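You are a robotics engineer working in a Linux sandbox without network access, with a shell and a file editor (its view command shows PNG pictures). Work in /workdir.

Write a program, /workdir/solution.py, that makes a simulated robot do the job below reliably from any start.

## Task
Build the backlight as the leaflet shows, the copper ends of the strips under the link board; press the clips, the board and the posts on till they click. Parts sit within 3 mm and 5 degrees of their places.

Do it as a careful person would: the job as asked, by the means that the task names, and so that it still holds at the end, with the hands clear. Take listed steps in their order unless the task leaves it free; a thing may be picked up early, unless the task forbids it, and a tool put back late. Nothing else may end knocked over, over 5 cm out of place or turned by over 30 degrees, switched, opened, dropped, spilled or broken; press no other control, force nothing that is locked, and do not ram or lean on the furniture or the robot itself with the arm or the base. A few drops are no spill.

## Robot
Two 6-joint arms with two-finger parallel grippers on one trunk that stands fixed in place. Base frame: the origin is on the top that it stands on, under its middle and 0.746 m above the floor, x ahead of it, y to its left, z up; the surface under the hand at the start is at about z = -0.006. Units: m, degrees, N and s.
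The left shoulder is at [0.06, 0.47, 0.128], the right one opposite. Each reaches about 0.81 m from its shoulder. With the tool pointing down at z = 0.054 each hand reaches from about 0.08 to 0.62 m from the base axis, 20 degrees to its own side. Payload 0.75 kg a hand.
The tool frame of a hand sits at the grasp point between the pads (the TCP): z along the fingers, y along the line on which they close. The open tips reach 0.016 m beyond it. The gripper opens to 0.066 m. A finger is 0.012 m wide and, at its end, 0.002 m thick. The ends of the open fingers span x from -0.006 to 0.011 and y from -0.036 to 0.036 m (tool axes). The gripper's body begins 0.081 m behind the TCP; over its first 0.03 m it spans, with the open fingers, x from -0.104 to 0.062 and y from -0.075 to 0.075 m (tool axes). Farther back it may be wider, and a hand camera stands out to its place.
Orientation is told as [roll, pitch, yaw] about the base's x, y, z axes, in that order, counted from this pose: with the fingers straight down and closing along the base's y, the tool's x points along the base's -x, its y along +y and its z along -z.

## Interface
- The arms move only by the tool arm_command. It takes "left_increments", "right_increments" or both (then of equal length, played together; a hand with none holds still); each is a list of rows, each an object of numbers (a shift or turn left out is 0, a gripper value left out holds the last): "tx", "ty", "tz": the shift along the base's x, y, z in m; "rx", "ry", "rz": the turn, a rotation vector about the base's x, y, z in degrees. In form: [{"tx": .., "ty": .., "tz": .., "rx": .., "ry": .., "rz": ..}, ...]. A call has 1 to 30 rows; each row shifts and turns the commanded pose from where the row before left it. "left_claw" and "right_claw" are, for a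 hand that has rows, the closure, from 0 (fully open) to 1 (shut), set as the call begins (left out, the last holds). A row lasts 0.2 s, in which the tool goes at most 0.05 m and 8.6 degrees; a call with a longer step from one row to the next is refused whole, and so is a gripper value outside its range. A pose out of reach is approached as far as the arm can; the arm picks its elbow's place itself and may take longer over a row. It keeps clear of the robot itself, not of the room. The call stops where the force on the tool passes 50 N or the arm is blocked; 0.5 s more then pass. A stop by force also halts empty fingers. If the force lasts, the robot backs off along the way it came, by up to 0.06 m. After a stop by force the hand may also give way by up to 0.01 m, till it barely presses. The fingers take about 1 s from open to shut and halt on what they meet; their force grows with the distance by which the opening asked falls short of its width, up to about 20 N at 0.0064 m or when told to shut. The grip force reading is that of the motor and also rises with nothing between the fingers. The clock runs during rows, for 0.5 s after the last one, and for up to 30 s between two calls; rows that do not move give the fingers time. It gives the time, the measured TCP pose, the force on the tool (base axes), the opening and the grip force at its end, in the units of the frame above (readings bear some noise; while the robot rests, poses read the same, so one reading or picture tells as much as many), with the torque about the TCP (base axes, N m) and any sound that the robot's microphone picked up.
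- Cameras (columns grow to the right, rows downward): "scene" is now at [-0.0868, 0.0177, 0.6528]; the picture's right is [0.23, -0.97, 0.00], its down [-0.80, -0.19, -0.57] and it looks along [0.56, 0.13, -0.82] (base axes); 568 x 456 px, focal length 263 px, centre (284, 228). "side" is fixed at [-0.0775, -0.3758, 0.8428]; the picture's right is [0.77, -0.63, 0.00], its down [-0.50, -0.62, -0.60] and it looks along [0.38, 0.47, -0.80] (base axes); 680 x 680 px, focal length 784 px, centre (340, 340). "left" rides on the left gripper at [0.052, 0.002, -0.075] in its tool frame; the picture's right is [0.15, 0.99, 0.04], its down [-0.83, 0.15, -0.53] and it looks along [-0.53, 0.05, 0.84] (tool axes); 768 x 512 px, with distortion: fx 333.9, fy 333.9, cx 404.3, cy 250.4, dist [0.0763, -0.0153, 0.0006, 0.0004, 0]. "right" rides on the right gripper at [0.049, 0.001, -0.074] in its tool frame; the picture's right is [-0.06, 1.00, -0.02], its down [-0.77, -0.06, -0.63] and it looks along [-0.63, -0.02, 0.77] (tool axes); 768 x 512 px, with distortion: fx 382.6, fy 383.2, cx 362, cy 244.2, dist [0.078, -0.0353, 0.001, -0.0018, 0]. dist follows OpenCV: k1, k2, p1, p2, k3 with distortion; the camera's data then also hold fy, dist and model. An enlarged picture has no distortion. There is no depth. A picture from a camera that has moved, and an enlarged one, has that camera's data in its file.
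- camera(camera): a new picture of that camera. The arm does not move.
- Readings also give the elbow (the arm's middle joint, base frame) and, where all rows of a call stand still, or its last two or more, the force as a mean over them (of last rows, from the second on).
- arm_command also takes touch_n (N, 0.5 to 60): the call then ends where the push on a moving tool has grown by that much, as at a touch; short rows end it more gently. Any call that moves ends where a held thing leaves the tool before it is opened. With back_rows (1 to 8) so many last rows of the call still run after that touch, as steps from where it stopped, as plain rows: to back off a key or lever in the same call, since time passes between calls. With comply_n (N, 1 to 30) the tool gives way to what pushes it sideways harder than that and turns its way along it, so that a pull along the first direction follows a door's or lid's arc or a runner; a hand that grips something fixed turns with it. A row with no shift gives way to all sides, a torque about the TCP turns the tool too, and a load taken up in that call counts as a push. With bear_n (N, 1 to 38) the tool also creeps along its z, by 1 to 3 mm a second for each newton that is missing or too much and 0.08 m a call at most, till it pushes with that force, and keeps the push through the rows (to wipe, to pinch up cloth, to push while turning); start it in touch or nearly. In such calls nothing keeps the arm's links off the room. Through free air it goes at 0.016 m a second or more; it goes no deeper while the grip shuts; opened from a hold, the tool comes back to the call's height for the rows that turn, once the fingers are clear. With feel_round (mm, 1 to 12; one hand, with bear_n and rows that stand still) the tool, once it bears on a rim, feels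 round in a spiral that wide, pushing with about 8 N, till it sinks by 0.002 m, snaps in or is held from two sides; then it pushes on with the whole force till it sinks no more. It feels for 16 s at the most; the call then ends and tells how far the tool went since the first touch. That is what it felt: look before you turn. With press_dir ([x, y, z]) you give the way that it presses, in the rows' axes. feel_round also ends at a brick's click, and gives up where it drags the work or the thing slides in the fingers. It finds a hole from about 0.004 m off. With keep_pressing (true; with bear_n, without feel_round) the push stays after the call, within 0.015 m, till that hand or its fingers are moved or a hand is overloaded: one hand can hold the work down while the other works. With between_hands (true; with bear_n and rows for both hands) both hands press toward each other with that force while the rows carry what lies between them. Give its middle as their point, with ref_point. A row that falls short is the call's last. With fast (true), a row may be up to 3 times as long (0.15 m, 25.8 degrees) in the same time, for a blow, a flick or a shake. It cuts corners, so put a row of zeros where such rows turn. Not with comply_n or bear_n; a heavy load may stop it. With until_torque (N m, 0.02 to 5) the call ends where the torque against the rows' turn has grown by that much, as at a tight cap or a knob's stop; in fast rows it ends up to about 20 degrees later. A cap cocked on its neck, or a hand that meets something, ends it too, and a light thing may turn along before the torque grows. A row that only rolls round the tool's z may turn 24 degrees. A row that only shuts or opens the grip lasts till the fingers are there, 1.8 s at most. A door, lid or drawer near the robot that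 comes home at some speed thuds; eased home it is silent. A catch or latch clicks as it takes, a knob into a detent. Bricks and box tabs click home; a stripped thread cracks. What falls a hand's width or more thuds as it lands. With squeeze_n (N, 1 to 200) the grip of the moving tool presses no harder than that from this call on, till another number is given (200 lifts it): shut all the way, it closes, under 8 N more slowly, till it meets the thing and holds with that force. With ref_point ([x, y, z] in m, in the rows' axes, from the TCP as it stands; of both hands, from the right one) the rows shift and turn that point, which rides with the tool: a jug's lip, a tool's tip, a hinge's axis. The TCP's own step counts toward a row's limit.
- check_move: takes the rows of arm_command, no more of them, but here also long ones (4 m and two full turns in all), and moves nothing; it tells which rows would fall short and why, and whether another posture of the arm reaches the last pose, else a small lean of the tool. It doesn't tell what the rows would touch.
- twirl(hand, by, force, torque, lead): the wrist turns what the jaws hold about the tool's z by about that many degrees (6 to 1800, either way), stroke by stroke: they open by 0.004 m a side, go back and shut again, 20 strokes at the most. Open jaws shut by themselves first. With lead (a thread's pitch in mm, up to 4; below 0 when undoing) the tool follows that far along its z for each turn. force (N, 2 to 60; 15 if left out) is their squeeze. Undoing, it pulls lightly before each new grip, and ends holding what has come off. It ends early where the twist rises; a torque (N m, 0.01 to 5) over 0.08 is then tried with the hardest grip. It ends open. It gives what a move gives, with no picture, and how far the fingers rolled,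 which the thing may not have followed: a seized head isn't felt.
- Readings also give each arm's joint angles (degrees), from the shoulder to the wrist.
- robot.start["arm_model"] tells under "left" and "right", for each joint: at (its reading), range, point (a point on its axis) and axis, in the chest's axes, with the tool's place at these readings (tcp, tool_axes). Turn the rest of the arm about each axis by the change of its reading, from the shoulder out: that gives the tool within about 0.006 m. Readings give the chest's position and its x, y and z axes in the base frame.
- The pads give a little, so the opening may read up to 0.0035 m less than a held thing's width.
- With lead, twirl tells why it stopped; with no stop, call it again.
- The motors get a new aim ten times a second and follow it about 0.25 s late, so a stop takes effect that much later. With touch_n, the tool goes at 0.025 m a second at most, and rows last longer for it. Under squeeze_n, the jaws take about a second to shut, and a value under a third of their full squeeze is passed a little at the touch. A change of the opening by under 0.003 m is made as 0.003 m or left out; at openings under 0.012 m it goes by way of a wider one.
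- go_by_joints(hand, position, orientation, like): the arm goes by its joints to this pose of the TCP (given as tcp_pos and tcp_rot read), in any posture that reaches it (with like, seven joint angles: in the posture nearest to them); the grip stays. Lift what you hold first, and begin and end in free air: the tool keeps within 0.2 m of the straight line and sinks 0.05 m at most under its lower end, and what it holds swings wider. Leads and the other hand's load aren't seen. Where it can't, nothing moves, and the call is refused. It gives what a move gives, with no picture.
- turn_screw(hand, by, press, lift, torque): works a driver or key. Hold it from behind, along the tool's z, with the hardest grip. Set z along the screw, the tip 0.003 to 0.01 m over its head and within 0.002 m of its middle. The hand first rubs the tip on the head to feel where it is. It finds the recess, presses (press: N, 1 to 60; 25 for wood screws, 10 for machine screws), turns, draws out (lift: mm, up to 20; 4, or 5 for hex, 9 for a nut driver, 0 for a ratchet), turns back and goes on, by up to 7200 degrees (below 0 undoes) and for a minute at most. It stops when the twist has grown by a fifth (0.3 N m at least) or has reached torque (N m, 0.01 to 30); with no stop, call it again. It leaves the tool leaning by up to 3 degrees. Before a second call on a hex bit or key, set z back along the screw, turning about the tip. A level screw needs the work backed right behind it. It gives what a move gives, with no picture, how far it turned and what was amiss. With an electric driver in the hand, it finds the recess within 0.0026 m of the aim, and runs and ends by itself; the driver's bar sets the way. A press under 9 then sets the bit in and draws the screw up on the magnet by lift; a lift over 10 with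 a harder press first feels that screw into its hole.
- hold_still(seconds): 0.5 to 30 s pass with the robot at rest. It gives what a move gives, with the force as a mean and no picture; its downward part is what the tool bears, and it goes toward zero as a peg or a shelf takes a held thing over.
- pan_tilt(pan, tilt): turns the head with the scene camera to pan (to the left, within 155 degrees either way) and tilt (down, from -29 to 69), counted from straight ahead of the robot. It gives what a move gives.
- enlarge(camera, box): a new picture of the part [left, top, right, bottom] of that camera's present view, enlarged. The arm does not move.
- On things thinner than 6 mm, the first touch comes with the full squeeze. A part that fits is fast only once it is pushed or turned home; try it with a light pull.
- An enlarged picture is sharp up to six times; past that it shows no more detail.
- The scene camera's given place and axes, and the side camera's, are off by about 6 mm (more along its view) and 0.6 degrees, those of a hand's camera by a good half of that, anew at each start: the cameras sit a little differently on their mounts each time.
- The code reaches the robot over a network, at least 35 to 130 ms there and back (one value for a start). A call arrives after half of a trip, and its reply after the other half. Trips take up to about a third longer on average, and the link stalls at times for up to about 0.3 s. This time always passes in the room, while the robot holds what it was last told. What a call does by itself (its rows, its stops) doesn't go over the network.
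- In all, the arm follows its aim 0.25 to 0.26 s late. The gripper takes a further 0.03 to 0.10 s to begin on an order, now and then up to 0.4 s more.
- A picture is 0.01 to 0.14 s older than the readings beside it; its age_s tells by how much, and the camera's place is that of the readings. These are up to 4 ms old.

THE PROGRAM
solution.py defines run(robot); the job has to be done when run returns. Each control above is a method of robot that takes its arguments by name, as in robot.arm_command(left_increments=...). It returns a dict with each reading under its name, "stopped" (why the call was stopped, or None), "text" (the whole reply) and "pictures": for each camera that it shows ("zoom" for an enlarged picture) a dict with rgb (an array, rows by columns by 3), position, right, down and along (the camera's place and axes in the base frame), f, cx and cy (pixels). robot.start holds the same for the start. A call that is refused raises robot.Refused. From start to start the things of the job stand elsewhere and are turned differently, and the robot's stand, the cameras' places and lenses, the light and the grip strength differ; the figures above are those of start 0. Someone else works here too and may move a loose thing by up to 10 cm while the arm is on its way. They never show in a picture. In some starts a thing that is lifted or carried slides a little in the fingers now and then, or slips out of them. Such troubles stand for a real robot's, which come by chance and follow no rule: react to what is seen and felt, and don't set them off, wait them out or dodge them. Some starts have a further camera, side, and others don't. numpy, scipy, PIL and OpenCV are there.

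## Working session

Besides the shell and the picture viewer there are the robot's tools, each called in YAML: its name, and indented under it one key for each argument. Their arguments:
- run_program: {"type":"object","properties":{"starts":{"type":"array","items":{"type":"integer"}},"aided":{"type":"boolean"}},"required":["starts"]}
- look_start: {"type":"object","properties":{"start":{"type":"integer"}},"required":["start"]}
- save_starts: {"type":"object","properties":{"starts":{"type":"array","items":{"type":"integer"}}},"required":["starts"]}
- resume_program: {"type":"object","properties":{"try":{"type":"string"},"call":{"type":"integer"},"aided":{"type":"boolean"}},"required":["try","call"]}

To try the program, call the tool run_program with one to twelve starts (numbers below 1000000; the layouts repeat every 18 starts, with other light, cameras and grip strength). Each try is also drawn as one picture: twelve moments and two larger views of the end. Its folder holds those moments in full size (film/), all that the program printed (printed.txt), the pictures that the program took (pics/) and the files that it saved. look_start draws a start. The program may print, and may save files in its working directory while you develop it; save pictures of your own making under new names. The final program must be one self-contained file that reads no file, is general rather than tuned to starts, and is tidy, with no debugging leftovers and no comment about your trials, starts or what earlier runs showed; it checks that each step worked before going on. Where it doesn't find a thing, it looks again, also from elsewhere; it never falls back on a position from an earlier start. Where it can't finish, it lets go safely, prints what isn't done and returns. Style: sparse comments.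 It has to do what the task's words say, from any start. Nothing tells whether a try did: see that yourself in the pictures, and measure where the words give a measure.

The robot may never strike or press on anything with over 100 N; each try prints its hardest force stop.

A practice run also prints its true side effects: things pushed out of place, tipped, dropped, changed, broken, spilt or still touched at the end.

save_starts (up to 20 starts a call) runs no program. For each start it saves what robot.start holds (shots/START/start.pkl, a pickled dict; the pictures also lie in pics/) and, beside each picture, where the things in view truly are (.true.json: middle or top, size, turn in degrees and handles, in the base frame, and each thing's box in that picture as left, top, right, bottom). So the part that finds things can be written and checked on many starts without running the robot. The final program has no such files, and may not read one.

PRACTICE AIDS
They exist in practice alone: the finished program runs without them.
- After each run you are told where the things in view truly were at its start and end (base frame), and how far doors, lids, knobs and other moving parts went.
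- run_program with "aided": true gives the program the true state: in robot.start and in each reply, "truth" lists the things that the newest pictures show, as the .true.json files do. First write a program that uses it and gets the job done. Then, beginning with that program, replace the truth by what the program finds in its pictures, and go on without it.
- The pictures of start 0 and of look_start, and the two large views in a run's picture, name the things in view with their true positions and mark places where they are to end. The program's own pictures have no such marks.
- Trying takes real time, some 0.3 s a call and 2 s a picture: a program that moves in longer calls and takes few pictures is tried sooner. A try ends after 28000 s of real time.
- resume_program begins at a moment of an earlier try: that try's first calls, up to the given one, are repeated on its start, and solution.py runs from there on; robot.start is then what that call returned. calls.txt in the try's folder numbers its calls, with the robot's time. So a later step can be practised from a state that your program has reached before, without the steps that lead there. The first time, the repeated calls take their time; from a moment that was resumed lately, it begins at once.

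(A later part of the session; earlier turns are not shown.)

```bash
cd /workdir && cat src/a_geom.py src/b_vision.py
```

```text
"""Builds the LED backlight: strips, clips, link board and posts, in the leaflet's order."""
import itertools
from collections import namedtuple

import cv2
import numpy as np
from scipy.ndimage import map_coordinates
from scipy.optimize import least_squares
from scipy.spatial import cKDTree
from scipy.spatial.transform import Rotation

MM = 0.001
DEG = np.pi / 180
UP = np.array([0.0, 0.0, 1.0])
DOWNWARD = np.diag([-1.0, 1.0, -1.0])
norm = np.linalg.norm


class Setback(Exception):
    """A step did not work and may be tried again."""


# ---------------------------------------------------------------- geometry

def vec(*values):
    return np.array(values, float)


def unit(v):
    return v / norm(v)


def wrap(angle):
    return (angle + np.pi) % (2 * np.pi) - np.pi


def heading(v):
    return np.arctan2(v[1], v[0])


def turn(*rotvec):
    return cv2.Rodrigues(np.array(rotvec, float))[0]


def rotvec(R):
    return Rotation.from_matrix(R[:3, :3]).as_rotvec()


def pose(p=(0, 0, 0), R=None):
    T = np.eye(4)
    T[:3, 3] = p
    if R is not None:
        T[:3, :3] = R[:3, :3]
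    return T


def inv(T):
    return pose(-T[:3, :3].T @ T[:3, 3], T[:3, :3].T)


def apply(T, points):
    return np.asarray(points) @ T[:3, :3].T + T[:3, 3]


def nudged(T, step):
    """T shifted and turned about its own origin, both in the outer frame's axes."""
    return pose(T[:3, 3] + step[:3], turn(*step[3:6]) @ T[:3, :3])


def offset(T, origin):
    return np.r_[T[:3, 3] - origin[:3, 3], rotvec(T[:3, :3] @ origin[:3, :3].T)]


def raised(T, height):
    return pose(T[:3, 3] + height * UP, T)


def lean(T):
    return np.arccos(np.clip(T[2, 2], -1, 1))


def attitude(yaw, pitch=0.0):
    """Tool axes; a positive pitch lifts the camera's side of the gripper."""
    return turn(0, 0, yaw) @ turn(0, pitch, 0) @ DOWNWARD


class Kinematics:
    """Waist, shoulder, elbow and a spherical wrist. The angles are geometric, the same for both arms."""

    def __init__(self, model, chest):
        point = np.array(model["point"]) + chest
        self.shoulder = point[1]
        self.upper = norm(point[3] - point[1])
        self.fore = norm(point[5] - point[3])
        self.hand = norm(np.array(model["tcp"]) + chest - point[5])
        self.bend_limit = model["range"][5][1] * DEG
        self.roll_limit = model["range"][6][1] * DEG

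    def joints(self, q):
        waist = turn(0, 0, q[0])
        elbow = self.shoulder + waist @ turn(0, q[1], 0) @ vec(0, 0, self.upper)
        forearm = waist @ turn(0, q[1] + q[2], 0)
        return elbow, elbow + self.fore * forearm[:, 2], forearm

    def forward(self, q):
        _, wrist, forearm = self.joints(q)
        R = forearm @ turn(0, 0, q[3]) @ turn(0, q[4], 0) @ turn(0, 0, q[5])
        return pose(wrist + self.hand * R[:, 2], R)

    def inverse(self, T):
        w = T[:3, 3] - self.hand * T[:3, 2] - self.shoulder
        elbow = np.arccos(np.clip((w @ w - self.upper ** 2 - self.fore ** 2) / (2 * self.upper * self.fore), -1, 1))
        shoulder = (np.arctan2(norm(w[:2]), w[2])
                    - np.arctan2(self.fore * np.sin(elbow), self.upper + self.fore * np.cos(elbow)))
        M = (turn(0, 0, heading(w)) @ turn(0, shoulder + elbow, 0)).T @ T[:3, :3]
        return vec(heading(w), shoulder, elbow, heading(M[:, 2]), lean(M), np.arctan2(M[2, 1], -M[2, 0]))
from a_geom import *
# ---------------------------------------------------------------- pictures

Look = namedtuple("Look", "solids channel least either_way covers", defaults=[False, ()])


class View:
    """An undistorted, white-balanced picture and its camera's pose."""

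    def __init__(self, picture, T=None):
        self.f = picture["f"]
        self.centre = vec(picture["cx"], picture["cy"]) - 0.5
        axes = np.c_[picture["right"], picture["down"], picture["along"]]
        self.T = pose(picture["position"], Rotation.from_matrix(axes).as_matrix()) if T is None else T
        self.size = vec(*picture["rgb"].shape[1::-1])
        log = np.log(cv2.GaussianBlur(picture["rgb"].astype(np.float32), (0, 0), 0.8) + 20)
        few = log[::4, ::4].reshape(-1, 3)
        few = few[(np.ptp(few, axis=1) < 0.35) & (few.mean(1) > np.log(100))]
        if len(few) > 50:
            log -= np.median(few - few.mean(1, keepdims=True), 0)
        r, g, b = cv2.split(log)
        self.light = (r + g + b) / 3
        self.white = np.minimum(np.minimum(r, g), b)
        self.black = -np.maximum(np.maximum(r, g), b)
        self.yellow = np.clip(np.minimum(r, g) - b - np.maximum(r - g - 0.3, 0), 0, 0.6)
        self.copper = np.clip(r - np.maximum(g, b) - 0.3 * np.maximum(g - b, 0), 0, 0.4)
        self.green = np.clip(g - np.maximum(r, b), 0, 0.3)
        self.blue = np.minimum(b - g, 2 * (g - r))
        self.dark = -np.minimum(self.light, np.log(130))
        self.hidden = np.zeros(r.shape, np.uint8)

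    def project(self, points):
        c = apply(inv(self.T), points)
        return self.centre + self.f * c[..., :2] / np.maximum(c[..., 2:], 5 * MM)

    def on_level(self, pixels, z):
        xy = (np.asarray(pixels) - self.centre) / self.f
        ray = np.concatenate([xy, np.ones_like(xy[..., :1])], -1) @ self.T[:3, :3].T
        return self.T[:3, 3] + ray * (z - self.T[2, 3]) / ray[..., 2:]

    def resolution(self, point):
        """Pixels per metre at a point."""
        return self.f / np.maximum(apply(inv(self.T), point)[..., 2], 30 * MM)

    def shows(self, pixels, margin=3):
        inside = np.all((pixels >= margin) & (pixels <= self.size - 1 - margin), -1)
        return inside & (sample(self.hidden, pixels) == 0)

    def slopes(self, look, blur):
        """Per pixel: the edge's direction, shorter where the edge is faint, and whether the pixel is shown."""
        image = cv2.GaussianBlur(getattr(self, look.channel), (0, 0), max(blur, 0.3))
        gx, gy = cv2.Sobel(image, -1, 1, 0), cv2.Sobel(image, -1, 0, 1)
        shown = np.pad(np.float32(self.hidden == 0)[1:-1, 1:-1], 1)
        gain = shown / np.sqrt(gx ** 2 + gy ** 2 + (3 * look.least / np.hypot(blur, 1.0)) ** 2)
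        return np.dstack([gx * gain, gy * gain, shown]).astype(np.float32)

    def hulls(self, T, solids):
        """For each convex solid in view, the corners of its outline and their pixels."""
        for solid in solids:
            solid = solid[apply(inv(self.T) @ T, solid)[:, 2] > 15 * MM]
            if len(solid) >= 3:
                uv = self.project(apply(T, solid))
                order = cv2.convexHull(uv.astype(np.float32), returnPoints=False)[:, 0]
                yield solid[order], uv[order]

    def mask(self, T, solids, grow=0):
        image = np.zeros_like(self.hidden)
        for _, uv in self.hulls(T, solids):
            cv2.fillConvexPoly(image, np.round(uv * 8).astype(np.int32), 255, shift=3)
        return (cv2.dilate if grow > 0 else cv2.erode)(image, disc(2 * abs(grow) + 1))

    def hide(self, T, solids, grow=2):
        self.hidden |= self.mask(T, solids, grow)


def disc(size):
    return cv2.getStructuringElement(cv2.MORPH_ELLIPSE, (int(size) | 1,) * 2)


def opened(image, size):
    return cv2.morphologyEx(image.astype(np.float32), cv2.MORPH_OPEN, disc(size))


def sample(image, pixels):
    return map_coordinates(image, [pixels[..., 1], pixels[..., 0]], order=1, mode="nearest")


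def spots(image, threshold, smallest=3):
    """Middles and areas of the patches that exceed a threshold."""
    count, labels, stats, _ = cv2.connectedComponentsWithStats((image > threshold).astype(np.uint8))
    rows, cols = np.nonzero(labels)
    owner, weight = labels[rows, cols], image[rows, cols] - 0.5 * threshold
    sums = np.array([np.bincount(owner, weight * k, count)[1:] for k in (cols, rows, 1)]).T
    big = stats[1:, 4] >= smallest
    return sums[big, :2] / sums[big, 2:], stats[1:, 4][big]


def outline(view, T, look, spacing=3.0, only_shown=True):
    """Visible points (in the thing's frame) on the outline of a union of solids, and their normals in the picture."""
    points, normals, owners, sides = [np.zeros((0, 3))], [np.zeros((0, 2))], [np.zeros(0)], []
    for corners, uv in view.hulls(T, look.solids):
        side = np.roll(uv, -1, 0) - uv
        length = norm(side, axis=1) + 1e-9
        normal = np.c_[side[:, 1], -side[:, 0]] / length[:, None]
        run = np.r_[0, np.cumsum(length)]
        s = np.linspace(0, run[-1], int(np.clip(run[-1] / spacing, 10, 300)), endpoint=False)
        k = np.searchsorted(run, s, "right") - 1
        points.append(corners[k] + ((s - run[k]) / length[k])[:, None] * (np.roll(corners, -1, 0) - corners)[k])
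        normals.append(normal[k])
        owners.append(np.full(len(s), len(sides)))
        sides.append((normal, (normal * uv).sum(1)))
    points, normals, owners = np.vstack(points), np.vstack(normals), np.concatenate(owners)
    uv = view.project(apply(T, points))
    keep = view.shows(uv) | (not only_shown)
    for i, (normal, level) in enumerate(sides):
        keep &= (owners == i) | ((uv @ normal.T - level).max(1) > 0.5)
    ray = apply(inv(T), view.T[:3, 3]) - points + 1e-12
    for cover in look.covers:
        cuts = (np.stack([cover.min(0) + 0.1 * MM, cover.max(0) - 0.1 * MM])[:, None] - points) / ray
        keep &= np.maximum(cuts.min(0).max(1), 0) > cuts.max(0).min(1)
    return points[keep], normals[keep]


def find_edges(image, uv, normals, reach, either_way):
    """Along each normal: where the image drops most steeply, and by how much."""
    steps = np.arange(-reach - 2, reach + 3.0)
    profile = sample(image, uv[:, None] + steps[:, None] * normals[:, None])
    drop = profile[:, :-2] - profile[:, 2:]
    drop = np.abs(drop) if either_way else drop
    k = 1 + np.argmax(drop[:, 1:-1] * (1 - 0.5 * np.abs(steps[2:-2]) / reach), 1)
    before, peak, after = (drop[np.arange(len(k)), k + i] for i in (-1, 0, 1))
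    shift = np.clip(0.5 * (after - before) / np.maximum(2 * peak - before - after, 1e-6), -1, 1)
    return steps[k + 1] + shift, peak


def fit_outline(view, T, looks, freedom, reaches, expected=None):
    """Moves T till its outlines lie on edges. Gives the pose and the share of the outline that was found."""
    expected = T if expected is None else expected
    share = 0.0
    for reach in reaches:
        found, total = [], 0
        for look in looks:
            points, normals = outline(view, T, look)
            uv = view.project(apply(T, points))
            distance, drop = find_edges(getattr(view, look.channel), uv, normals, reach, look.either_way)
            good = (drop > look.least) & view.shows(uv + distance[:, None] * normals)
            found.append(np.c_[points, normals, distance][good])
            total += len(points)
        found = np.vstack(found)
        if len(found) < 8:
            return T, 0.0
        points, normals, distance = found[:, :3], found[:, 3:5], found[:, 5]
        uv = view.project(apply(T, points))
        J = np.array([((view.project(apply(nudged(T, 1e-5 * d), points)) - uv) * normals).sum(1) / 1e-5
                      for d in np.eye(6)]).T
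        step = np.zeros(6)
        for spread in (reach, 0.4 * reach, 0.2 * reach):
            weight = 1 / (1 + ((distance - J @ step) / spread) ** 2) / (0.5 * reach) ** 2
            step = np.linalg.solve(J.T @ (J * weight[:, None]) + np.diag(freedom ** -2),
                                   J.T @ (weight * distance) - offset(T, expected) / freedom ** 2)
        T = nudged(T, step)
        share = np.sum(np.abs(distance - J @ step) < 1.5) / total
    return T, share


def search(view, looks, poses, radius):
    """Slides each pose over its level and gives (score, pose) where its outline suits the picture best, best first."""
    detail = view.resolution(poses[0][:3, 3])
    step = max(1.0 * MM, 1.0 / detail)
    grid = np.arange(-int(radius / step), int(radius / step) + 1) * step
    shifts = np.array([(x, y, 0) for x in grid for y in grid if np.hypot(x, y) <= radius])
    slopes = [view.slopes(look, 0.5 * MM * detail) for look in looks]
    results = []
    for T in poses:
        total, count = np.zeros(len(shifts)), np.full(len(shifts), 4.0)
        for look, slope in zip(looks, slopes):
            points, normals = outline(view, T, look, 2 * step * detail, only_shown=False)
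            c = np.float32(apply(inv(view.T) @ T, points)) + np.float32(shifts @ view.T[:3, :3])[:, None]
            u, v = (np.clip(view.centre[i] + 0.5 + view.f * c[..., i] / c[..., 2], 0, view.size[i] - 1).astype(int)
                    for i in (0, 1))
            gx, gy, shown = np.moveaxis(slope[v, u], -1, 0)
            across, along = -gx * normals[:, 0] - gy * normals[:, 1], gx * normals[:, 1] - gy * normals[:, 0]
            total += (across * (across if look.either_way else np.abs(across)) - along ** 2).sum(1)
            count += (0.3 + 0.7 * shown).sum(1)
        best = np.argmax(total / count)
        results.append((total[best] / count[best], pose(T[:3, 3] + shifts[best], T)))
    return sorted(results, key=lambda result: -result[0])


def constellation(view, T, marks, pixels, spin):
    """The pose, turned by up to `spin` from T, at which most of the marks lie on the pixels."""
    world = apply(T, marks)
    seen, known = (p[:, 0] + 1j * p[:, 1] for p in (view.on_level(pixels, world[:, 2].mean()), world))
    i, j = np.nonzero(np.triu(np.abs(np.abs(known[:, None] - known) - 0.11) < 0.055))
    k, m = np.nonzero(np.abs(np.abs(seen[:, None] - seen) - 0.11) < 0.07)
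    ratio = (seen[m] - seen[k]) / (known[j] - known[i])[:, None]
    a, b = np.nonzero((np.abs(np.abs(ratio) - 1) < 0.14) & (np.abs(np.angle(ratio)) <= spin))
    if not len(a):
        return T
    ratio, shift = ratio[a, b], seen[k[b]] - ratio[a, b] * known[i[a]]
    moved = ratio[:, None] * known + shift[:, None]
    gaps = cKDTree(np.c_[seen.real, seen.imag]).query(np.stack([moved.real, moved.imag], -1))[0]
    best = np.argmax(np.exp(-(gaps / (6 * MM)) ** 2).sum(1) - 5 * np.abs(moved - known).mean(1))
    size, camera = np.abs(ratio[best]), view.T[:3, 3]
    origin = ratio[best] * complex(*T[:2, 3]) + shift[best]
    origin = vec(origin.real, origin.imag, world[:, 2].mean() - size * marks[:, 2].mean())
    return pose(camera + (origin - camera) / size, turn(0, 0, np.angle(ratio[best])) @ T[:3, :3])


def freedom(x, y, z, roll, pitch, yaw):
    return np.r_[vec(x, y, z) * MM, vec(roll, pitch, yaw) * DEG]


def fit_marks(view, T, marks, pixels, slack, gates):
    """Moves T till its marks lie on the nearest of the pixels. Gives the pose and which marks were found."""
    step, found = np.zeros(6), np.zeros(len(marks), bool)
    for gate in gates if len(pixels) else ():
        world = apply(nudged(T, step), marks)
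        gaps = norm(view.project(world)[:, None] - pixels, axis=2)
        nearest = gaps.argmin(1)
        found = (gaps.min(1) < gate * view.resolution(world)) & (gaps.argmin(0)[nearest] == np.arange(len(marks)))

        def misfit(x):
            error = view.project(apply(nudged(T, x), marks[found])) - pixels[nearest[found]]
            return np.r_[(error / (1 + (error / 1.5) ** 2) ** 0.25).ravel() / 0.7, x / slack]

        step = least_squares(misfit, step, x_scale=slack, max_nfev=15).x
    return nudged(T, step), found
```

```bash
cd /workdir && cat src/c_parts.py src/d_arm.py
```

```text
from b_vision import *
# ---------------------------------------------------------------- shapes (mm, at nominal size)

def lathe(profile, x=0.0, y=0.0, sides=32):
    angles = np.arange(sides) * 2 * np.pi / sides
    return np.array([(x + r * np.cos(a), y + r * np.sin(a), z) for r, z in profile for a in angles]) * MM


def block(xs, ys, zs):
    return np.array(list(itertools.product(xs, ys, zs)), float) * MM


def lattice(solid, spacing):
    """Points throughout a solid's bounding box."""
    ticks = [np.linspace(a, b, 1 + int(np.ceil((b - a) / (spacing * MM)))) for a, b in zip(solid.min(0), solid.max(0))]
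    return np.stack(np.meshgrid(*ticks), -1).reshape(-1, 3)


def fence(corners, height):
    """Points along a closed polygon."""
    return np.vstack([np.linspace(np.r_[a[:2], height], np.r_[b[:2], height], 2 + int(norm(b - a) / (5 * MM)))
                      for a, b in zip(corners, np.roll(corners, 1, 0))])


def fingers(opening, *heights):
    """Both fingers between two heights over their tips, in the tool's frame."""
    return [np.vstack([block((-2 - 0.36 * h, 8 + 0.196 * h), side * (opening / MM / 2 + vec(0.1 * h, 1.55 + 0.45 * h)),
                             [16 - h]) for h in heights]) for side in (1, -1)]


PINCH = vec(3, 0, 13) * MM
RIBS = (-66, 0, 66)
RIB_PINS = (-60, 80)
POST_PINS = ((-60, 33), (-20, -33), (20, 33), (60, -33), (100, 33))
STUDS = ((-130, -33), (-130, 33))
LENSES = (-95, -25, 45, 115)
UPRIGHT, LYING, INVERTED = 0, 1, 2


def posture(T):
    return int(round(lean(T) / (90 * DEG)))


class Kind:
    """A sort of part. Its frame lies under its middle, z up as fitted; `handle` is the point to pinch,
    `stroke` the way from the top of its pins to its seat."""

    def __init__(self, name, scale, looks, handle, widths, count, stroke):
        self.name, self.count = name, count
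        self.looks = [look._replace(solids=[s * scale for s in look.solids], covers=[s * scale for s in look.covers])
                      for look in looks]
        self.solids = [solid for look in self.looks for solid in look.solids]
        self.corners = np.vstack([solid[::4] if len(solid) > 8 else lattice(solid, 9) for solid in self.solids])
        self.handle = vec(*handle) * MM * scale
        self.widths = vec(*widths) * MM * scale
        self.round = widths[0] == widths[1]
        self.stroke = stroke * MM * scale

    def resting(self, R, point, level):
        """The pose with these axes that has the handle over a point and touches a level."""
        return pose(np.r_[point[:2] - (R @ self.handle)[:2], level - (self.corners @ R[2]).min()], R)

    def colour(self, view):
        """Where a picture is as black as a clip or as pale as a post."""
        tint = -view.white - view.black
        if self.name == "clip":
            return np.float32((view.black > -np.log(115)) & (tint < 0.33))
        return np.float32((view.white > np.log(115)) & (tint < 0.2))

    def is_at(self, view, T, score):
        if not self.round:
            return score > 0.35
        inside = (view.mask(T, self.solids, -1) > 0) & (view.hidden == 0)
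        return score > 0.5 and inside.any() and self.colour(view)[inside].mean() > 0.7

    def attitudes(self, yaws):
        """The ways it can rest: upright, on a side, upside down."""
        if self.name == "strip":
            return [turn(0, 0, yaw) for yaw in yaws]
        if self.round:
            return [np.eye(3)] + [turn(0, 0, yaw) @ turn(0, np.pi / 2, 0) for yaw in yaws]
        return [turn(0, 0, yaw) @ turn(0, tip * DEG, 0) for tip in (0, 94, -94, 180) for yaw in yaws]


def make_kinds(scale):
    bar = block((-138, 142), (-9, 9), (0, 2))
    lenses = [lathe([(8, 2), (8, 6), (6, 9), (2, 10.5)], x) for x in LENSES]
    strip = [Look([bar] + lenses, "white", 0.08),
             Look([block((-136, -118), (y - 3, y + 3), [2]) for y in (-4, 4)], "copper", 0.08, covers=lenses)]
    clip = [Look([lathe([(6.7, 0), (6.7, 11)]), lathe([(7.5, 11), (7.5, 15)])], "black", 0.08)]
    post = [Look([lathe([(7, 0), (7, 11)]), lathe([(4.4, 11), (1.2, 28)])], "white", 0.04, True)]
    plate = block((-9, 9), (-78, 78), (9.4, 11))
    connector = block((-8, 8), (-13, 13), (11, 23))
    contacts = [block((-5, 5), (y - 8, y + 8), (3, 9.4)) for y in RIBS]
    board = [Look([plate] + [lathe([(8.3, 0), (8.3, 11)], 0, y) for _, y in STUDS], "green", 0.05,
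                  covers=[connector] + contacts),
             Look([connector] + contacts, "white", 0.08, covers=[plate]),
             Look([block((-4, 4), (-10, 10), [23])], "black", 0.1, covers=[connector])]
    return [Kind("strip", scale, strip, (10, 0, 0), (280, 18), 3, 9),
            Kind("clip", scale, clip, (0, 0, 8), (15, 15), 6, 7),
            Kind("board", scale, board, (0, 0, 17), (16, 26), 1, 10.6),
            Kind("post", scale, post, (0, 0, 6), (14, 14), 5, 7)]


class Seat:
    """Where a part belongs in the pan, and the marks that show there before and after it is fitted."""

    def __init__(self, kind, scale, place, before, after=()):
        self.kind, self.T, self.filled = kind, pose(vec(*place) * MM * scale), False
        self.before, self.after = (np.reshape(marks, (-1, 3)) * MM * scale for marks in (before, after))


class Pan:
    """Its frame lies on the middle of its floor, with the link end at -x."""

    def __init__(self, scale, T):
        self.scale, self.T = scale, T
        self.floor = 3 * MM * scale
        self.shell = block((-170, 170), (-105, 105), (-3, 23)) * scale
        self.kinds = strip, clip, board, post = make_kinds(scale)
        self.seats = ([Seat(strip, scale, (0, y, 6), (), [(x, y, 10.5 + 6) for x in LENSES]) for y in RIBS]
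                      + [Seat(clip, scale, (x, y, 8), (x, y, 10.4), (x, y, 16)) for x in RIB_PINS for y in RIBS]
                      + [Seat(board, scale, (-130, 0, 7.6), [(x, y, 5.5) for x, y in STUDS])]
                      + [Seat(post, scale, (x, y, 0), (x, y, 3.5)) for x, y in POST_PINS])

    def open_seats(self, kind):
        return [seat for seat in self.seats if seat.kind is kind and not seat.filled]

    @property
    def marks(self):
        return np.vstack([seat.after if seat.filled else seat.before for seat in self.seats])

    def landmarks(self, view):
        """Pixels of what may be pins, lens dots and clips."""
        gold, area = spots(view.yellow, 0.22)
        size = area / view.resolution(view.on_level(gold, self.T[2, 3])) ** 2 / MM ** 2
        gold = gold[(size > 2.5) & (size < 250)]
        dark, area = spots(opened(view.black > -np.log(95), 3), 0.5)
        size = area / view.resolution(view.on_level(dark, self.T[2, 3] + 15 * MM)) ** 2 / MM ** 2
        pixels = np.vstack([gold, dark[(size > 130) & (size < 480)]])
        return pixels[view.shows(pixels, 6)]

    def locate(self, view, spin, slack):
        """The pan's pose as this view has it, or None."""
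        pixels = self.landmarks(view)
        T = constellation(view, self.T, self.marks, pixels, spin)
        T, found = fit_marks(view, T, self.marks, pixels, slack, vec(9, 6, 3, 2) * MM)
        return T if found.sum() >= 6 else None
from c_parts import *
# ---------------------------------------------------------------- arms

DEAD_BAND = vec(0.3, 0.65, 0.5, 0.08, 0.08, 0.2) * DEG
STIFFNESS = vec(100, 400, 300, 60, 60, 30)
FULL_OPENING = 66 * MM
ROW_KEYS = ("tx", "ty", "tz", "rx", "ry", "rz")
LIKELY_ERRORS = np.r_[vec(0.7, 0.5, 0.5, 2, 1, 2.5) * DEG, vec(8, 8, 8) * MM, freedom(1, 1, 1, 0.3, 0.3, 0.3)]


class Arm:
    """Moves one hand in spite of joint friction. Poses are true ones; only `q` holds readings."""

    def __init__(self, robot, name):
        self.robot, self.name = robot, name
        self.kin = Kinematics(robot.start["arm_model"][name], np.array(robot.start["chest position"]))
        self.home = pose((0.27, 1.1 * self.kin.shoulder[1], 0.2), attitude(0))
        self.errors, self.sightings = np.zeros(15), []
        self.lead = np.zeros(6)
        self.clicks = 0
        self.load = self.held = None
        self.note(robot.start)
        self.lens = View(robot.start["pictures"][name])
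        self.mount = self.camera = inv(self.tool) @ self.lens.T

    def note(self, reply):
        R = Rotation.from_euler("xyz", reply[self.name + "_tcp_rot"], degrees=True).as_matrix()
        self.q = self.kin.inverse(pose(reply[self.name + "_tcp_pos"], R @ DOWNWARD))
        self.force = np.array(reply[self.name + "_ft_force"])
        self.width = reply[self.name + "_gripper_width"]

    def pose_at(self, q, errors=None):
        """The errors are those of the joints' zeros, of the arm's place and of the fingers on the wrist."""
        e = self.errors if errors is None else errors
        return pose(e[6:9]) @ self.kin.forward(q + e[:6]) @ nudged(np.eye(4), e[9:])

    def angles(self, T):
        e = self.errors
        return self.kin.inverse(pose(-e[6:9]) @ T @ inv(nudged(np.eye(4), e[9:]))) - e[:6]

    @property
    def tool(self):
        return self.pose_at(self.q)

    def learn(self, T):
        """Takes note that the tool has been seen to be at T."""
        self.sightings.append((self.q, T))
        scatter = freedom(0.5, 0.5, 0.5, 0.2, 0.2, 0.1)

        def misfit(e):
            return np.concatenate([offset(seen, self.pose_at(q, e)) / scatter for q, seen in self.sightings]
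                                  + [e / LIKELY_ERRORS])

        self.errors = least_squares(misfit, self.errors, x_scale=LIKELY_ERRORS, loss="soft_l1", f_scale=2.5).x

    def follow(self, angles, **options):
        aims = [self.kin.forward(q) for q in angles]
        steps = [offset(b, a) for a, b in zip(aims, aims[1:])]
        rows = [dict(zip(ROW_KEYS, map(float, np.r_[s[:3], s[3:] / DEG]))) for s in steps]
        for i in range(0, len(rows), 30):
            reply = self.robot.arm_command(**{self.name + "_increments": rows[i:i + 30]}, **options)
            self.note(reply)
            self.clicks += reply["text"].count("click")
            if reply["stopped"]:
                self.lead = np.zeros(6)
                raise Setback(reply["stopped"])

    def path(self, q0, goal):
        """Joint angles along a straight line, as a function of the share of the way."""
        q1 = self.angles(goal)
        p0, p1 = self.kin.forward(q0)[:3, 3], self.kin.forward(q1)[:3, 3]
        return lambda t: self.kin.inverse(pose(p0 + t * (p1 - p0), self.kin.forward(q0 + t * (q1 - q0))))

    def travel(self, *goals, speed=0.035):
        """Straight, eased moves. `lead` is how far each joint's command runs ahead of the joint."""
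        aims, q = [self.q + self.lead], self.q
        for goal in goals:
            along = self.path(q, goal)
            coarse = [self.kin.forward(along(t)) for t in np.linspace(0, 1, 9)]
            way = 8 * np.abs([offset(b, a) for a, b in zip(coarse, coarse[1:])]).max(0)
            pace = np.r_[0.5, np.ones(int(max(norm(way[:3]) / speed, norm(way[3:]) / (7 * DEG)))), 0.5, 0.2]
            for t in np.cumsum(pace) / pace.sum():
                step, q = along(t) - q, along(t)
                self.lead = np.clip(self.lead + 8 * step, -DEAD_BAND, DEAD_BAND)
                aims.append(q + self.lead)
        self.follow(aims + aims[-1:])

    def jacobian(self):
        here = self.tool
        return np.array([offset(self.pose_at(self.q + 1e-5 * d), here) / 1e-5 for d in np.eye(6)]).T

    def bear(self, force):
        """Leads the joints on so far that a resting tool pushes down with about this force."""
        torque = -force * self.jacobian()[2]
        lead = torque / STIFFNESS + DEAD_BAND * np.sign(torque) * vec(0, 1, 1, 0, 0, 0)
        aim = self.q + lead
        self.follow(list(np.linspace(self.q + self.lead, aim, 4)) + [aim])
        self.lead = aim - self.q

    def creep(self, step, joints, axes):
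        """Makes a small step with the given joints. The shoulder's detour keeps it from being ignored."""
        q0, J = self.q, self.jacobian()
        change = np.zeros(6)
        change[joints] = np.linalg.solve(J[np.ix_(axes, joints)], step[axes])
        lead = np.where(np.abs(change) > 0.03 * DEG, np.sign(change) * DEAD_BAND, 0.5 * self.lead)
        aim = q0 + change + lead
        self.follow([q0 + self.lead, aim - vec(0, np.copysign(0.55, lead[1]), 0, 0, 0, 0) * DEG, aim, aim, aim])
        went = self.q - q0
        lead += change - went
        slid = (np.abs(went) > 0.12 * DEG) | (np.abs(lead) > DEAD_BAND)
        self.lead = np.where(slid, 0.5 * (lead + np.sign(np.where(change, change, lead)) * DEAD_BAND), lead)

    def settle(self, goal, across=1.0 * MM, height=1.2 * MM, yaw=1.5 * DEG, tilt=2 * DEG, tries=8):
        """Closes the last millimetres, with as few of the big, sticky joints as will do."""
        for _ in range(tries):
            e = offset(goal, self.tool)
            e[:3] = apply(goal, PINCH) - apply(self.tool, PINCH)
            if norm(e[3:5]) > tilt or norm(e[:2]) > 4 * MM:
                self.creep(e, [0, 1, 2, 3, 4, 5], [0, 1, 2, 3, 4, 5])
            elif abs(e[2]) > height:
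                self.creep(e, [1, 3, 4, 5], [0, 1, 2, 5])
            elif norm(e[:2]) > across or abs(e[5]) > yaw:
                self.creep(0.75 * e, [3, 4, 5], [0, 1, 5])
            else:
                break

    def grip(self, width):
        self.follow([self.q] * 2, **{self.name + "_claw": float(np.clip(1 - width / FULL_OPENING, 0, 1))})

    def look(self, points=None):
        """A picture from this hand, enlarged round the points if any, with the fingers blanked out."""
        box = np.r_[0, 0, self.lens.size]
        if points is not None:
            self.lens.T = self.tool @ self.camera
            uv = self.lens.project(points)
            low = np.clip(uv.min(0), 0, self.lens.size - 100)
            box = np.r_[low, np.clip(uv.max(0), low + 100, self.lens.size)]
        view = View(self.robot.enlarge(camera=self.name, box=[int(b) for b in box])["pictures"]["zoom"])
        self.q = self.kin.inverse(view.T @ inv(self.mount))
        view.T = self.tool @ self.camera
        view.hide(self.tool, fingers(self.width, 0, 80), round(0.5 * MM * view.resolution(self.tool[:3, 3])))
        return view

    def find_own_fingers(self):
        """Corrects the camera's place on the hand; the open fingers must stand against something light."""
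        view = self.look(apply(self.tool, block((-25, 25), (-55, 55), [5])))
        view.T = self.mount
        view.hidden = view.mask(np.eye(4), fingers(self.width, 24, 60), 2)
        T, share = fit_outline(view, np.eye(4), [Look(fingers(self.width, 0, 25), "dark", 0.15)],
                               freedom(3, 3, 3, 0.3, 0.3, 0.3), (50, 40, 30, 20, 12, 8, 5, 3, 3))
        if share < 0.6:
            raise Setback(f"the {self.name} camera does not show its fingers clearly")
        self.camera = inv(T) @ self.mount
```

```bash
cd /workdir && cat src/e_bench.py src/f_plan.py
```

```text
from d_arm import *
# ---------------------------------------------------------------- the bench, as the head camera sees it

TABLE = -6 * MM


class Part:
    def __init__(self, kind, T, score=1.0):
        self.kind, self.T, self.score = kind, T, score

    @property
    def middle(self):
        return apply(self.T, self.kind.handle)


def brightest_line(view, image, point, span, slides):
    """Direction and origin of the brightest level line through a point."""
    yaws = np.arange(0, 360, 1.0) * DEG
    ways = np.c_[np.cos(yaws), np.sin(yaws), 0 * yaws]
    steps = slides[:, None] + np.linspace(*span, 40)
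    glow = sample(image, view.project(point + ways[:, None, None] * steps[..., None])).mean(2)
    i, j = np.unravel_index(np.argmax(glow + np.roll(glow, 1, 0) + np.roll(glow, -1, 0)), glow.shape)
    return yaws[i], point + slides[j] * ways[i]


def find_leaflet(view):
    """Points on the leaning leaflet, found by the long edge at its foot."""
    x, slant, y = np.meshgrid(np.arange(0.38, 0.66, 0.003), np.arange(-0.4, 0.4, 0.015), np.arange(-0.5, 0.5, 0.008))
    lines = np.stack([x + slant * y, y, 0 * y + TABLE], -1).reshape(-1, y.shape[2], 3)
    step = np.roll(view.white, 2, 0) - np.roll(view.white, -2, 0)
    run = np.cumsum(sample((np.clip(step / 0.2, 0, 1) - 0.45) * (view.hidden == 0), view.project(lines)) - 0.1, 1)
    gain = run - np.minimum.accumulate(run, 1)
    i, end = np.unravel_index(np.argmax(gain), gain.shape)
    if gain[i, end] < 6:
        return []
    right, left = lines[i, np.argmin(run[i, :end])], lines[i, end]
    rise = 0.28 * UP + 0.09 * unit(np.cross(left - right, UP))
    return [(np.linspace(left, right, 24) + np.linspace(0 * rise, rise, 20)[:, None]).reshape(-1, 3)]


class Bench:
    def __init__(self, robot, arms):
        self.robot = robot
        self.lift = np.zeros(3)
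        self.pan = Pan(1.0, pose((0.3, 0.07, TABLE + 3 * MM)))
        self.trays, self.leaflet, self.loose, self.ruled_out = [], [], [], []
        self.furniture = self.wide = None
        mast = [lathe([(55, 0), (55, 25), (55, 50), (35, 75), (35, 100)] + [(28, z) for z in range(120, 320, 20)], sides=16)]
        for x, y, _ in (arm.kin.shoulder / MM for arm in arms):
            mast += [lattice(block((x - 200, x + 108), (y - 106, y + 106), [20]), 14),
                     lathe([(80, z) for z in range(20, 220, 25)], x, y)]
        self.stands = [solid + TABLE * UP for solid in mast]

    def aim(self):
        self.robot.pan_tilt(pan=0, tilt=58)
        self.wide = View(self.robot.camera(camera="scene")["pictures"]["scene"])

    def view(self, centre, half):
        uv = self.wide.project(centre + block((-1, 1), (-1, 1), [0]) / MM * vec(*half, 0))
        box = np.r_[np.maximum(uv.min(0), 0), np.minimum(uv.max(0), self.wide.size)]
        view = View(self.robot.enlarge(camera="scene", box=[int(b) for b in box])["pictures"]["zoom"])
        view.T = pose(view.T[:3, 3] + self.lift, view.T)
        view.hide(np.eye(4), self.stands + self.leaflet, 4)
        return view

    def in_pan(self, point, margin=0.0):
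        return np.all(np.abs(apply(inv(self.pan.T), point)[:2]) < self.pan.shell.max(0)[:2] + margin)

    def level(self, point, kind=None):
        """Height of what a loose thing rests on there."""
        if self.in_pan(point):
            return self.pan.T[2, 3]
        if any(cv2.pointPolygonTest(tray, (point[0] / MM, point[1] / MM), False) > 0 for tray in self.trays):
            return TABLE + (12.5 if kind and kind.name == "strip" else 4) * MM * self.pan.scale
        return TABLE

    def find_pan(self, measure=False):
        """Finds the pan by its pins. Unless its size is to be measured, that gives the camera's height."""
        for shift in ((0, 0), (0, -0.15), (0, 0.15), (0.1, 0), (-0.1, 0)):
            view = self.view(self.pan.T[:3, 3] + vec(*shift, 0), (0.21, 0.21))
            T = self.pan.locate(view, np.pi if measure else 60 * DEG, freedom(20, 20, 40, 0.3, 0.3, 4))
            if T is not None:
                break
        else:
            raise Setback("the pan is not to be seen")
        camera, floor = view.T[:3, 3], TABLE + self.pan.floor
        if measure:
            self.pan = Pan(self.pan.scale * (camera[2] - floor) / (camera[2] - T[2, 3]), T)
            T = pose(view.on_level(view.project(T[:3, 3]), floor), T)
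        self.lift[2] += floor - T[2, 3]
        self.pan.T = pose((*T[:2, 3], floor), turn(0, 0, heading(T[:, 0])))

    def patches(self, view, mask, close, clean):
        """Outlines, on the table, of the big patches in a mask."""
        detail = view.resolution(self.pan.T[:3, 3]) * MM
        mask = opened(-opened(-1.0 * (mask & (view.hidden == 0)), close * detail), clean * detail)
        contours = cv2.findContours(mask.astype(np.uint8), cv2.RETR_EXTERNAL, cv2.CHAIN_APPROX_NONE)[0]
        return [view.on_level(contour[:, 0], TABLE + 4 * MM) for contour in contours]

    def find_furniture(self):
        """The trays, the leaning leaflet and whatever else lies about."""
        self.leaflet = []
        view = self.view(vec(0.33, 0.05, 0), (0.3, 0.58))
        view.hide(self.pan.T, [self.pan.shell], 2)
        x, y, _ = np.moveaxis(view.on_level(np.dstack(np.indices(view.hidden.shape)[::-1]), TABLE), -1, 0)
        view.hidden[(x < 0.03) | (x > 0.67) | (np.abs(y) > 0.75)] = 255
        rims = [cv2.minAreaRect(np.float32(patch[:, :2] / MM)) for patch in self.patches(view, opened(view.blue, 2) > 0.2, 34, 10)]
        self.trays = [cv2.boxPoints(rim) for rim in rims if min(rim[1]) > 90]
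        points = self.stands + [fence(tray * MM, TABLE + 9 * MM) for tray in self.trays]
        view.hide(np.eye(4), points, 5)
        self.leaflet = find_leaflet(view)
        view.hide(np.eye(4), self.leaflet, 5)
        for patch in self.patches(view, (view.white + view.black < -0.25) | (view.black > -np.log(80)), 10, 30):
            points += [patch[::4] + height * UP for height in (0.02, 0.04)]
        self.furniture = np.vstack(points + self.leaflet)

    def obstacles(self, *but):
        """Points on everything that a hand could meet."""
        pan = self.pan
        inside = [fence(pan.shell[[1, 3, 7, 5]], pan.shell[1, 2])]
        inside += [seat.before + 4 * MM * UP for seat in pan.seats if seat not in but]
        inside += [apply(seat.T, seat.kind.corners) for seat in pan.seats if seat.filled]
        return np.vstack([self.furniture, apply(pan.T, np.vstack(inside))]
                         + [apply(part.T, part.kind.corners) for part in self.loose if part not in but])

    def evidence(self, view, kind, detail):
        if kind.name == "strip":
            return opened(view.copper > 0.2, 2 * MM * detail)
        if kind.name == "board":
            return np.float32(view.green > 0.12)
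        gx, gy, _ = cv2.split(view.slopes(kind.looks[0], 0.5 * MM * detail))
        xx, xy, yy, colour = (cv2.GaussianBlur(image, (0, 0), 5 * MM * detail)
                              for image in (gx * gx, gx * gy, gy * gy, kind.colour(view)))
        return 3 * (xx + yy - np.hypot(xx - yy, 2 * xy)) * np.minimum(colour, 0.4)

    def guesses(self, view, kind, pixel):
        point = view.on_level(pixel, TABLE + 10 * MM)
        scale, yaws = self.pan.scale, np.arange(0, 360, 15) * DEG
        if kind.name == "strip":
            point = view.on_level(pixel, TABLE + 14 * MM)
            yaw, point = brightest_line(view, view.white, point, vec(-110, 135) * MM * scale, vec(137) * MM * scale)
            yaws = yaw + np.arange(-2, 2.1, 0.5) * DEG
        elif kind.name == "board":
            green = cv2.blur(view.green, (5, 5))
            yaw, point = brightest_line(view, green, point, vec(-78, 78) * MM * scale, np.arange(0, 80, 3) * MM)
            yaws = yaw + (90 + np.arange(-4.5, 5, 1.5)) * DEG
        return [kind.resting(R, point, self.level(point, kind)) for R in kind.attitudes(yaws)]

    def find_parts(self, view, kind):
        detail = view.resolution(view.on_level(view.size / 2, TABLE))
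        evidence = self.evidence(view, kind, detail)
        for _ in range(2 * kind.count + 4):
            glow = cv2.GaussianBlur(evidence * (view.hidden == 0), (0, 0), 4 * MM * detail)
            _, peak, _, pixel = cv2.minMaxLoc(glow)
            if peak < 0.1:
                break
            score, T = search(view, kind.looks, self.guesses(view, kind, vec(*pixel)), 13 * MM)[0]
            cv2.circle(evidence, pixel, int(10 * MM * detail), 0, -1)
            if kind.is_at(view, T, score):
                view.hide(T, kind.solids, -1 if kind.round else 2)
                evidence[view.mask(T, kind.solids, 3) > 0] = 0
                yield Part(kind, T, score)

    def survey(self):
        """Looks for everything anew; the hands must be at home."""
        self.find_pan()
        self.find_furniture()
        strip, clip, board, post = self.pan.kinds
        seen = []
        for y in (-0.235, 0.07, 0.4):
            view = self.view(vec(0.32, y, 0), (0.25, 0.235))
            view.hide(self.pan.T, [self.pan.shell], 2)
            seen += [part for kind in (strip, board, clip, post) for part in self.find_parts(view, kind)]
        self.loose = []
        for part in sorted(seen, key=lambda p: p.kind.round - p.score):
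            taken = any(norm(apply(other.T, other.kind.corners) - part.middle, axis=1).min() < 8.5 * MM
                        or norm(other.middle - part.middle) < 10 * MM for other in self.loose)
            if not taken and len(self.of_kind(part.kind)) < len(self.pan.open_seats(part.kind)):
                self.loose.append(part)

    def of_kind(self, kind):
        return [part for part in self.loose if part.kind is kind]
from e_bench import *
# ---------------------------------------------------------------- planning

BODY = [block((-104, 62), (-75, 75), (-111, -81)), block((-70, 62), (-55, 55), (-240, -111))]
JAW_ROOM = 9 * MM
YAWS = np.arange(0, 360, 15) * DEG

Move = namedtuple("Move", "cost arm take put result")


def box_gap(points, solid):
    return norm(np.maximum(np.maximum(solid.min(0) - points, points - solid.max(0)), 0), axis=1).min(initial=1.0)


def body_gap(T, obstacles):
    points = apply(inv(T), obstacles)
    return min(min(box_gap(points, box), apply(T, box)[:, 2].min() - TABLE) for box in BODY)


def finger_gap(T, opening, obstacles):
    x, y, z = apply(inv(T), obstacles).T / MM
    h = np.clip(16 - z, 0, 100)
    beyond = [x - 8 - 0.2 * h, -2 - 0.36 * h - x, np.abs(y) - opening / MM / 2 - 1.6 - 0.45 * h, z - 16]
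    return np.max(beyond, 0).min(initial=1000) * MM


def strain(arm, T):
    """How awkward a pose is for the joints; infinite if it is out of their range."""
    q = arm.angles(T) / DEG
    room = vec(q[2] - 28, 140 - q[2], 76 - q[1], 115 - abs(q[3]), q[4] - 20, 121 - q[4], 166 - abs(q[5]))
    return np.inf if room.min() < 0 else np.maximum(15 - room, 0).sum() / 5


def jaw_width(kind, T, tool):
    return kind.widths[int(abs(T[:3, 1] @ tool[:3, 1]) > 0.7)]


def hand_on(kind, T, R):
    return pose(apply(T, kind.handle) - R @ PINCH, R)


def backed(T, distance):
    return pose(T[:3, 3] - distance * T[:3, 2], T)


class Planner:
    """Finds the next move of a part: onto its seat, or else to a place on the bench from which that is nearer."""

    def __init__(self, bench, arms, part, seat):
        self.bench, self.arms, self.kind, self.T = bench, arms, part.kind, part.T
        self.goal = bench.pan.T @ seat.T
        self.obstacles = bench.obstacles(part, seat)
        self.ground_plan = cKDTree(self.obstacles[:, :2])

    def cost(self, arm, tool, T):
        cost = max(strain(arm, tool), strain(arm, backed(tool, 30 * MM)))
        if cost == np.inf:
            return cost
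        near = self.obstacles[np.abs(self.obstacles - backed(tool, 0.1)[:3, 3]).max(1) < 0.17]
        body = body_gap(tool, near) / MM
        jaws = finger_gap(tool, jaw_width(self.kind, T, tool) + JAW_ROOM, near) / MM
        return np.inf if body < 6 else cost + max(20 - body, 0) / 4 + max(5 - jaws, 0) + 2 * max(-jaws, 0)

    def holds(self, T, pitches):
        """The ways to take the part at T, best first. A positive pitch leans the hand toward a lying part's top."""
        if posture(T) == LYING:
            yaw = heading(T[:, 2])
            attitudes = [attitude(yaw + back, sign * pitch * DEG) for pitch in pitches for back, sign in ((0, 1), (np.pi, -1))]
        else:
            yaws = YAWS if self.kind.round else heading(T[:, 0]) + YAWS[::12 if self.kind.name == "strip" else 6]
            attitudes = [attitude(yaw, pitch * DEG) for yaw in yaws for pitch in pitches]
        tools = [hand_on(self.kind, T, R) for R in attitudes]
        moves = [Move(self.cost(arm, tool, T) + 10 * (np.pi - lean(tool)) * (posture(T) == UPRIGHT), arm, tool, None, None)
                 for arm in self.arms for tool in tools]
        return sorted((move for move in moves if move.cost < np.inf), key=lambda move: move.cost)

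    def fitting(self, T):
        """The best move from T onto the seat, if there is one."""
        if posture(T) != UPRIGHT:
            return None
        spins = YAWS if self.kind.round else YAWS[::24 if self.kind.name == "strip" else 12]
        best, tried = Move(np.inf, None, None, None, None), set()
        for hold in self.holds(T, (0,) if self.kind.name == "strip" else (0, 15, -15)):
            held = inv(hold.take) @ T
            like = (hold.arm.name, round(held[0, 2], 1))
            if hold.cost < best.cost and not (self.kind.round and like in tried):
                tried.add(like)
                for goal in (self.goal @ pose(R=turn(0, 0, spin)) for spin in spins):
                    cost = hold.cost + self.cost(hold.arm, goal @ inv(held), goal)
                    cost += 0.2 * abs(hold.arm.angles(goal @ inv(held))[5] - hold.arm.angles(hold.take)[5])
                    if cost < best.cost:
                        best = hold._replace(cost=cost, put=goal @ inv(held))
        return best if best.arm else None

    def places(self, arms):
        """Free spots that these arms can reach, the roomiest and handiest first."""
        spots = lattice(block((90, 500), (-450, 450), [0]), 15)
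        room = self.ground_plan.query(spots[:, :2])[0] / MM
        reach = np.max([norm((spots - arm.kin.shoulder)[:, :2], axis=1) for arm in arms], 0) / MM
        cost = np.maximum(60 - room, 0) + np.maximum(reach - 510, 0) + 0.1 * np.abs(reach - 380)
        chosen = []
        for i in np.argsort(cost):
            free = room[i] > 20 and reach[i] < 620 and not self.bench.in_pan(spots[i])
            if free and len(chosen) < 14 and all(norm(spots[i] - spot) > 28 * MM for _, spot in chosen):
                chosen.append((cost[i] / 10, spots[i]))
        return chosen

    def transfers(self, T, places, pitches, tips):
        """Moves that set the part down elsewhere, tipped toward upright by one of the angles; best first."""
        moves, tried = [], set()
        for hold in self.holds(T, pitches):
            held = inv(hold.take) @ T
            like = (hold.arm.name, *np.round(held[:2, 2], 1), self.kind.round or round(abs(held[1, 1])))
            if like in tried or (tips[0] and not like[-1]):
                continue
            tried.add(like)
            axis = hold.take[:3, 1] * np.sign(np.cross(T[:3, 2] + 0.1 * hold.take[:3, 2], UP) @ hold.take[:3, 1] + 1e-9)
            for tip, yaw, (price, spot) in itertools.product(tips, YAWS[::1 + self.kind.round], places):
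                R, rest = (turn(0, 0, yaw) @ turn(*axis * angle * DEG) @ T[:3, :3] for angle in (tip, tip and 90))
                level = self.bench.level(spot, self.kind)
                landing, result = self.kind.resting(R, spot, level), self.kind.resting(rest, spot, level)
                cost = hold.cost + price + (tip and (85 - tip) / 5) + self.cost(hold.arm, landing @ inv(held), landing)
                if cost < np.inf and self.ground_plan.query(apply(result, self.kind.corners)[:, :2])[0].min() > 10 * MM:
                    moves.append(Move(cost, hold.arm, hold.take, landing @ inv(held), result))
        return sorted(moves, key=lambda move: move.cost)

    def next_move(self):
        direct = self.fitting(self.T)
        if direct and direct.cost < 10:
            return direct
        nearest = min(self.arms, key=lambda arm: norm(arm.kin.shoulder - self.T[:3, 3]))
        shared, own = self.places(self.arms), self.places([nearest])
        erect = ((22, 32, 42, -32), (80, 70))
        options = [direct] if direct else []
        way = ((0, 15, -15), (0,)) if posture(self.T) == UPRIGHT else erect
        onward = {}
        for move in self.transfers(self.T, shared, *way):
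            place = tuple(np.round(move.result[:2, 3] if self.kind.round else move.result[:2, 1::2].ravel(), 2))
            if place not in onward and len(options) < 5:
                onward[place] = self.fitting(move.result)
                if onward[place]:
                    options.append(move._replace(cost=move.cost + onward[place].cost + 4))
        if posture(self.T) != UPRIGHT and min((move.cost for move in options), default=np.inf) > 18:
            options += [move._replace(cost=move.cost + 12) for move in self.transfers(self.T, own, *erect)[:1]]
            options += [move._replace(cost=move.cost + 26) for move in self.transfers(self.T, own, (0, 15), (0,))[:1]]
        if not options:
            raise Setback(f"a {self.kind.name} lies where no hand can take it")
        return min(options, key=lambda move: move.cost)
```

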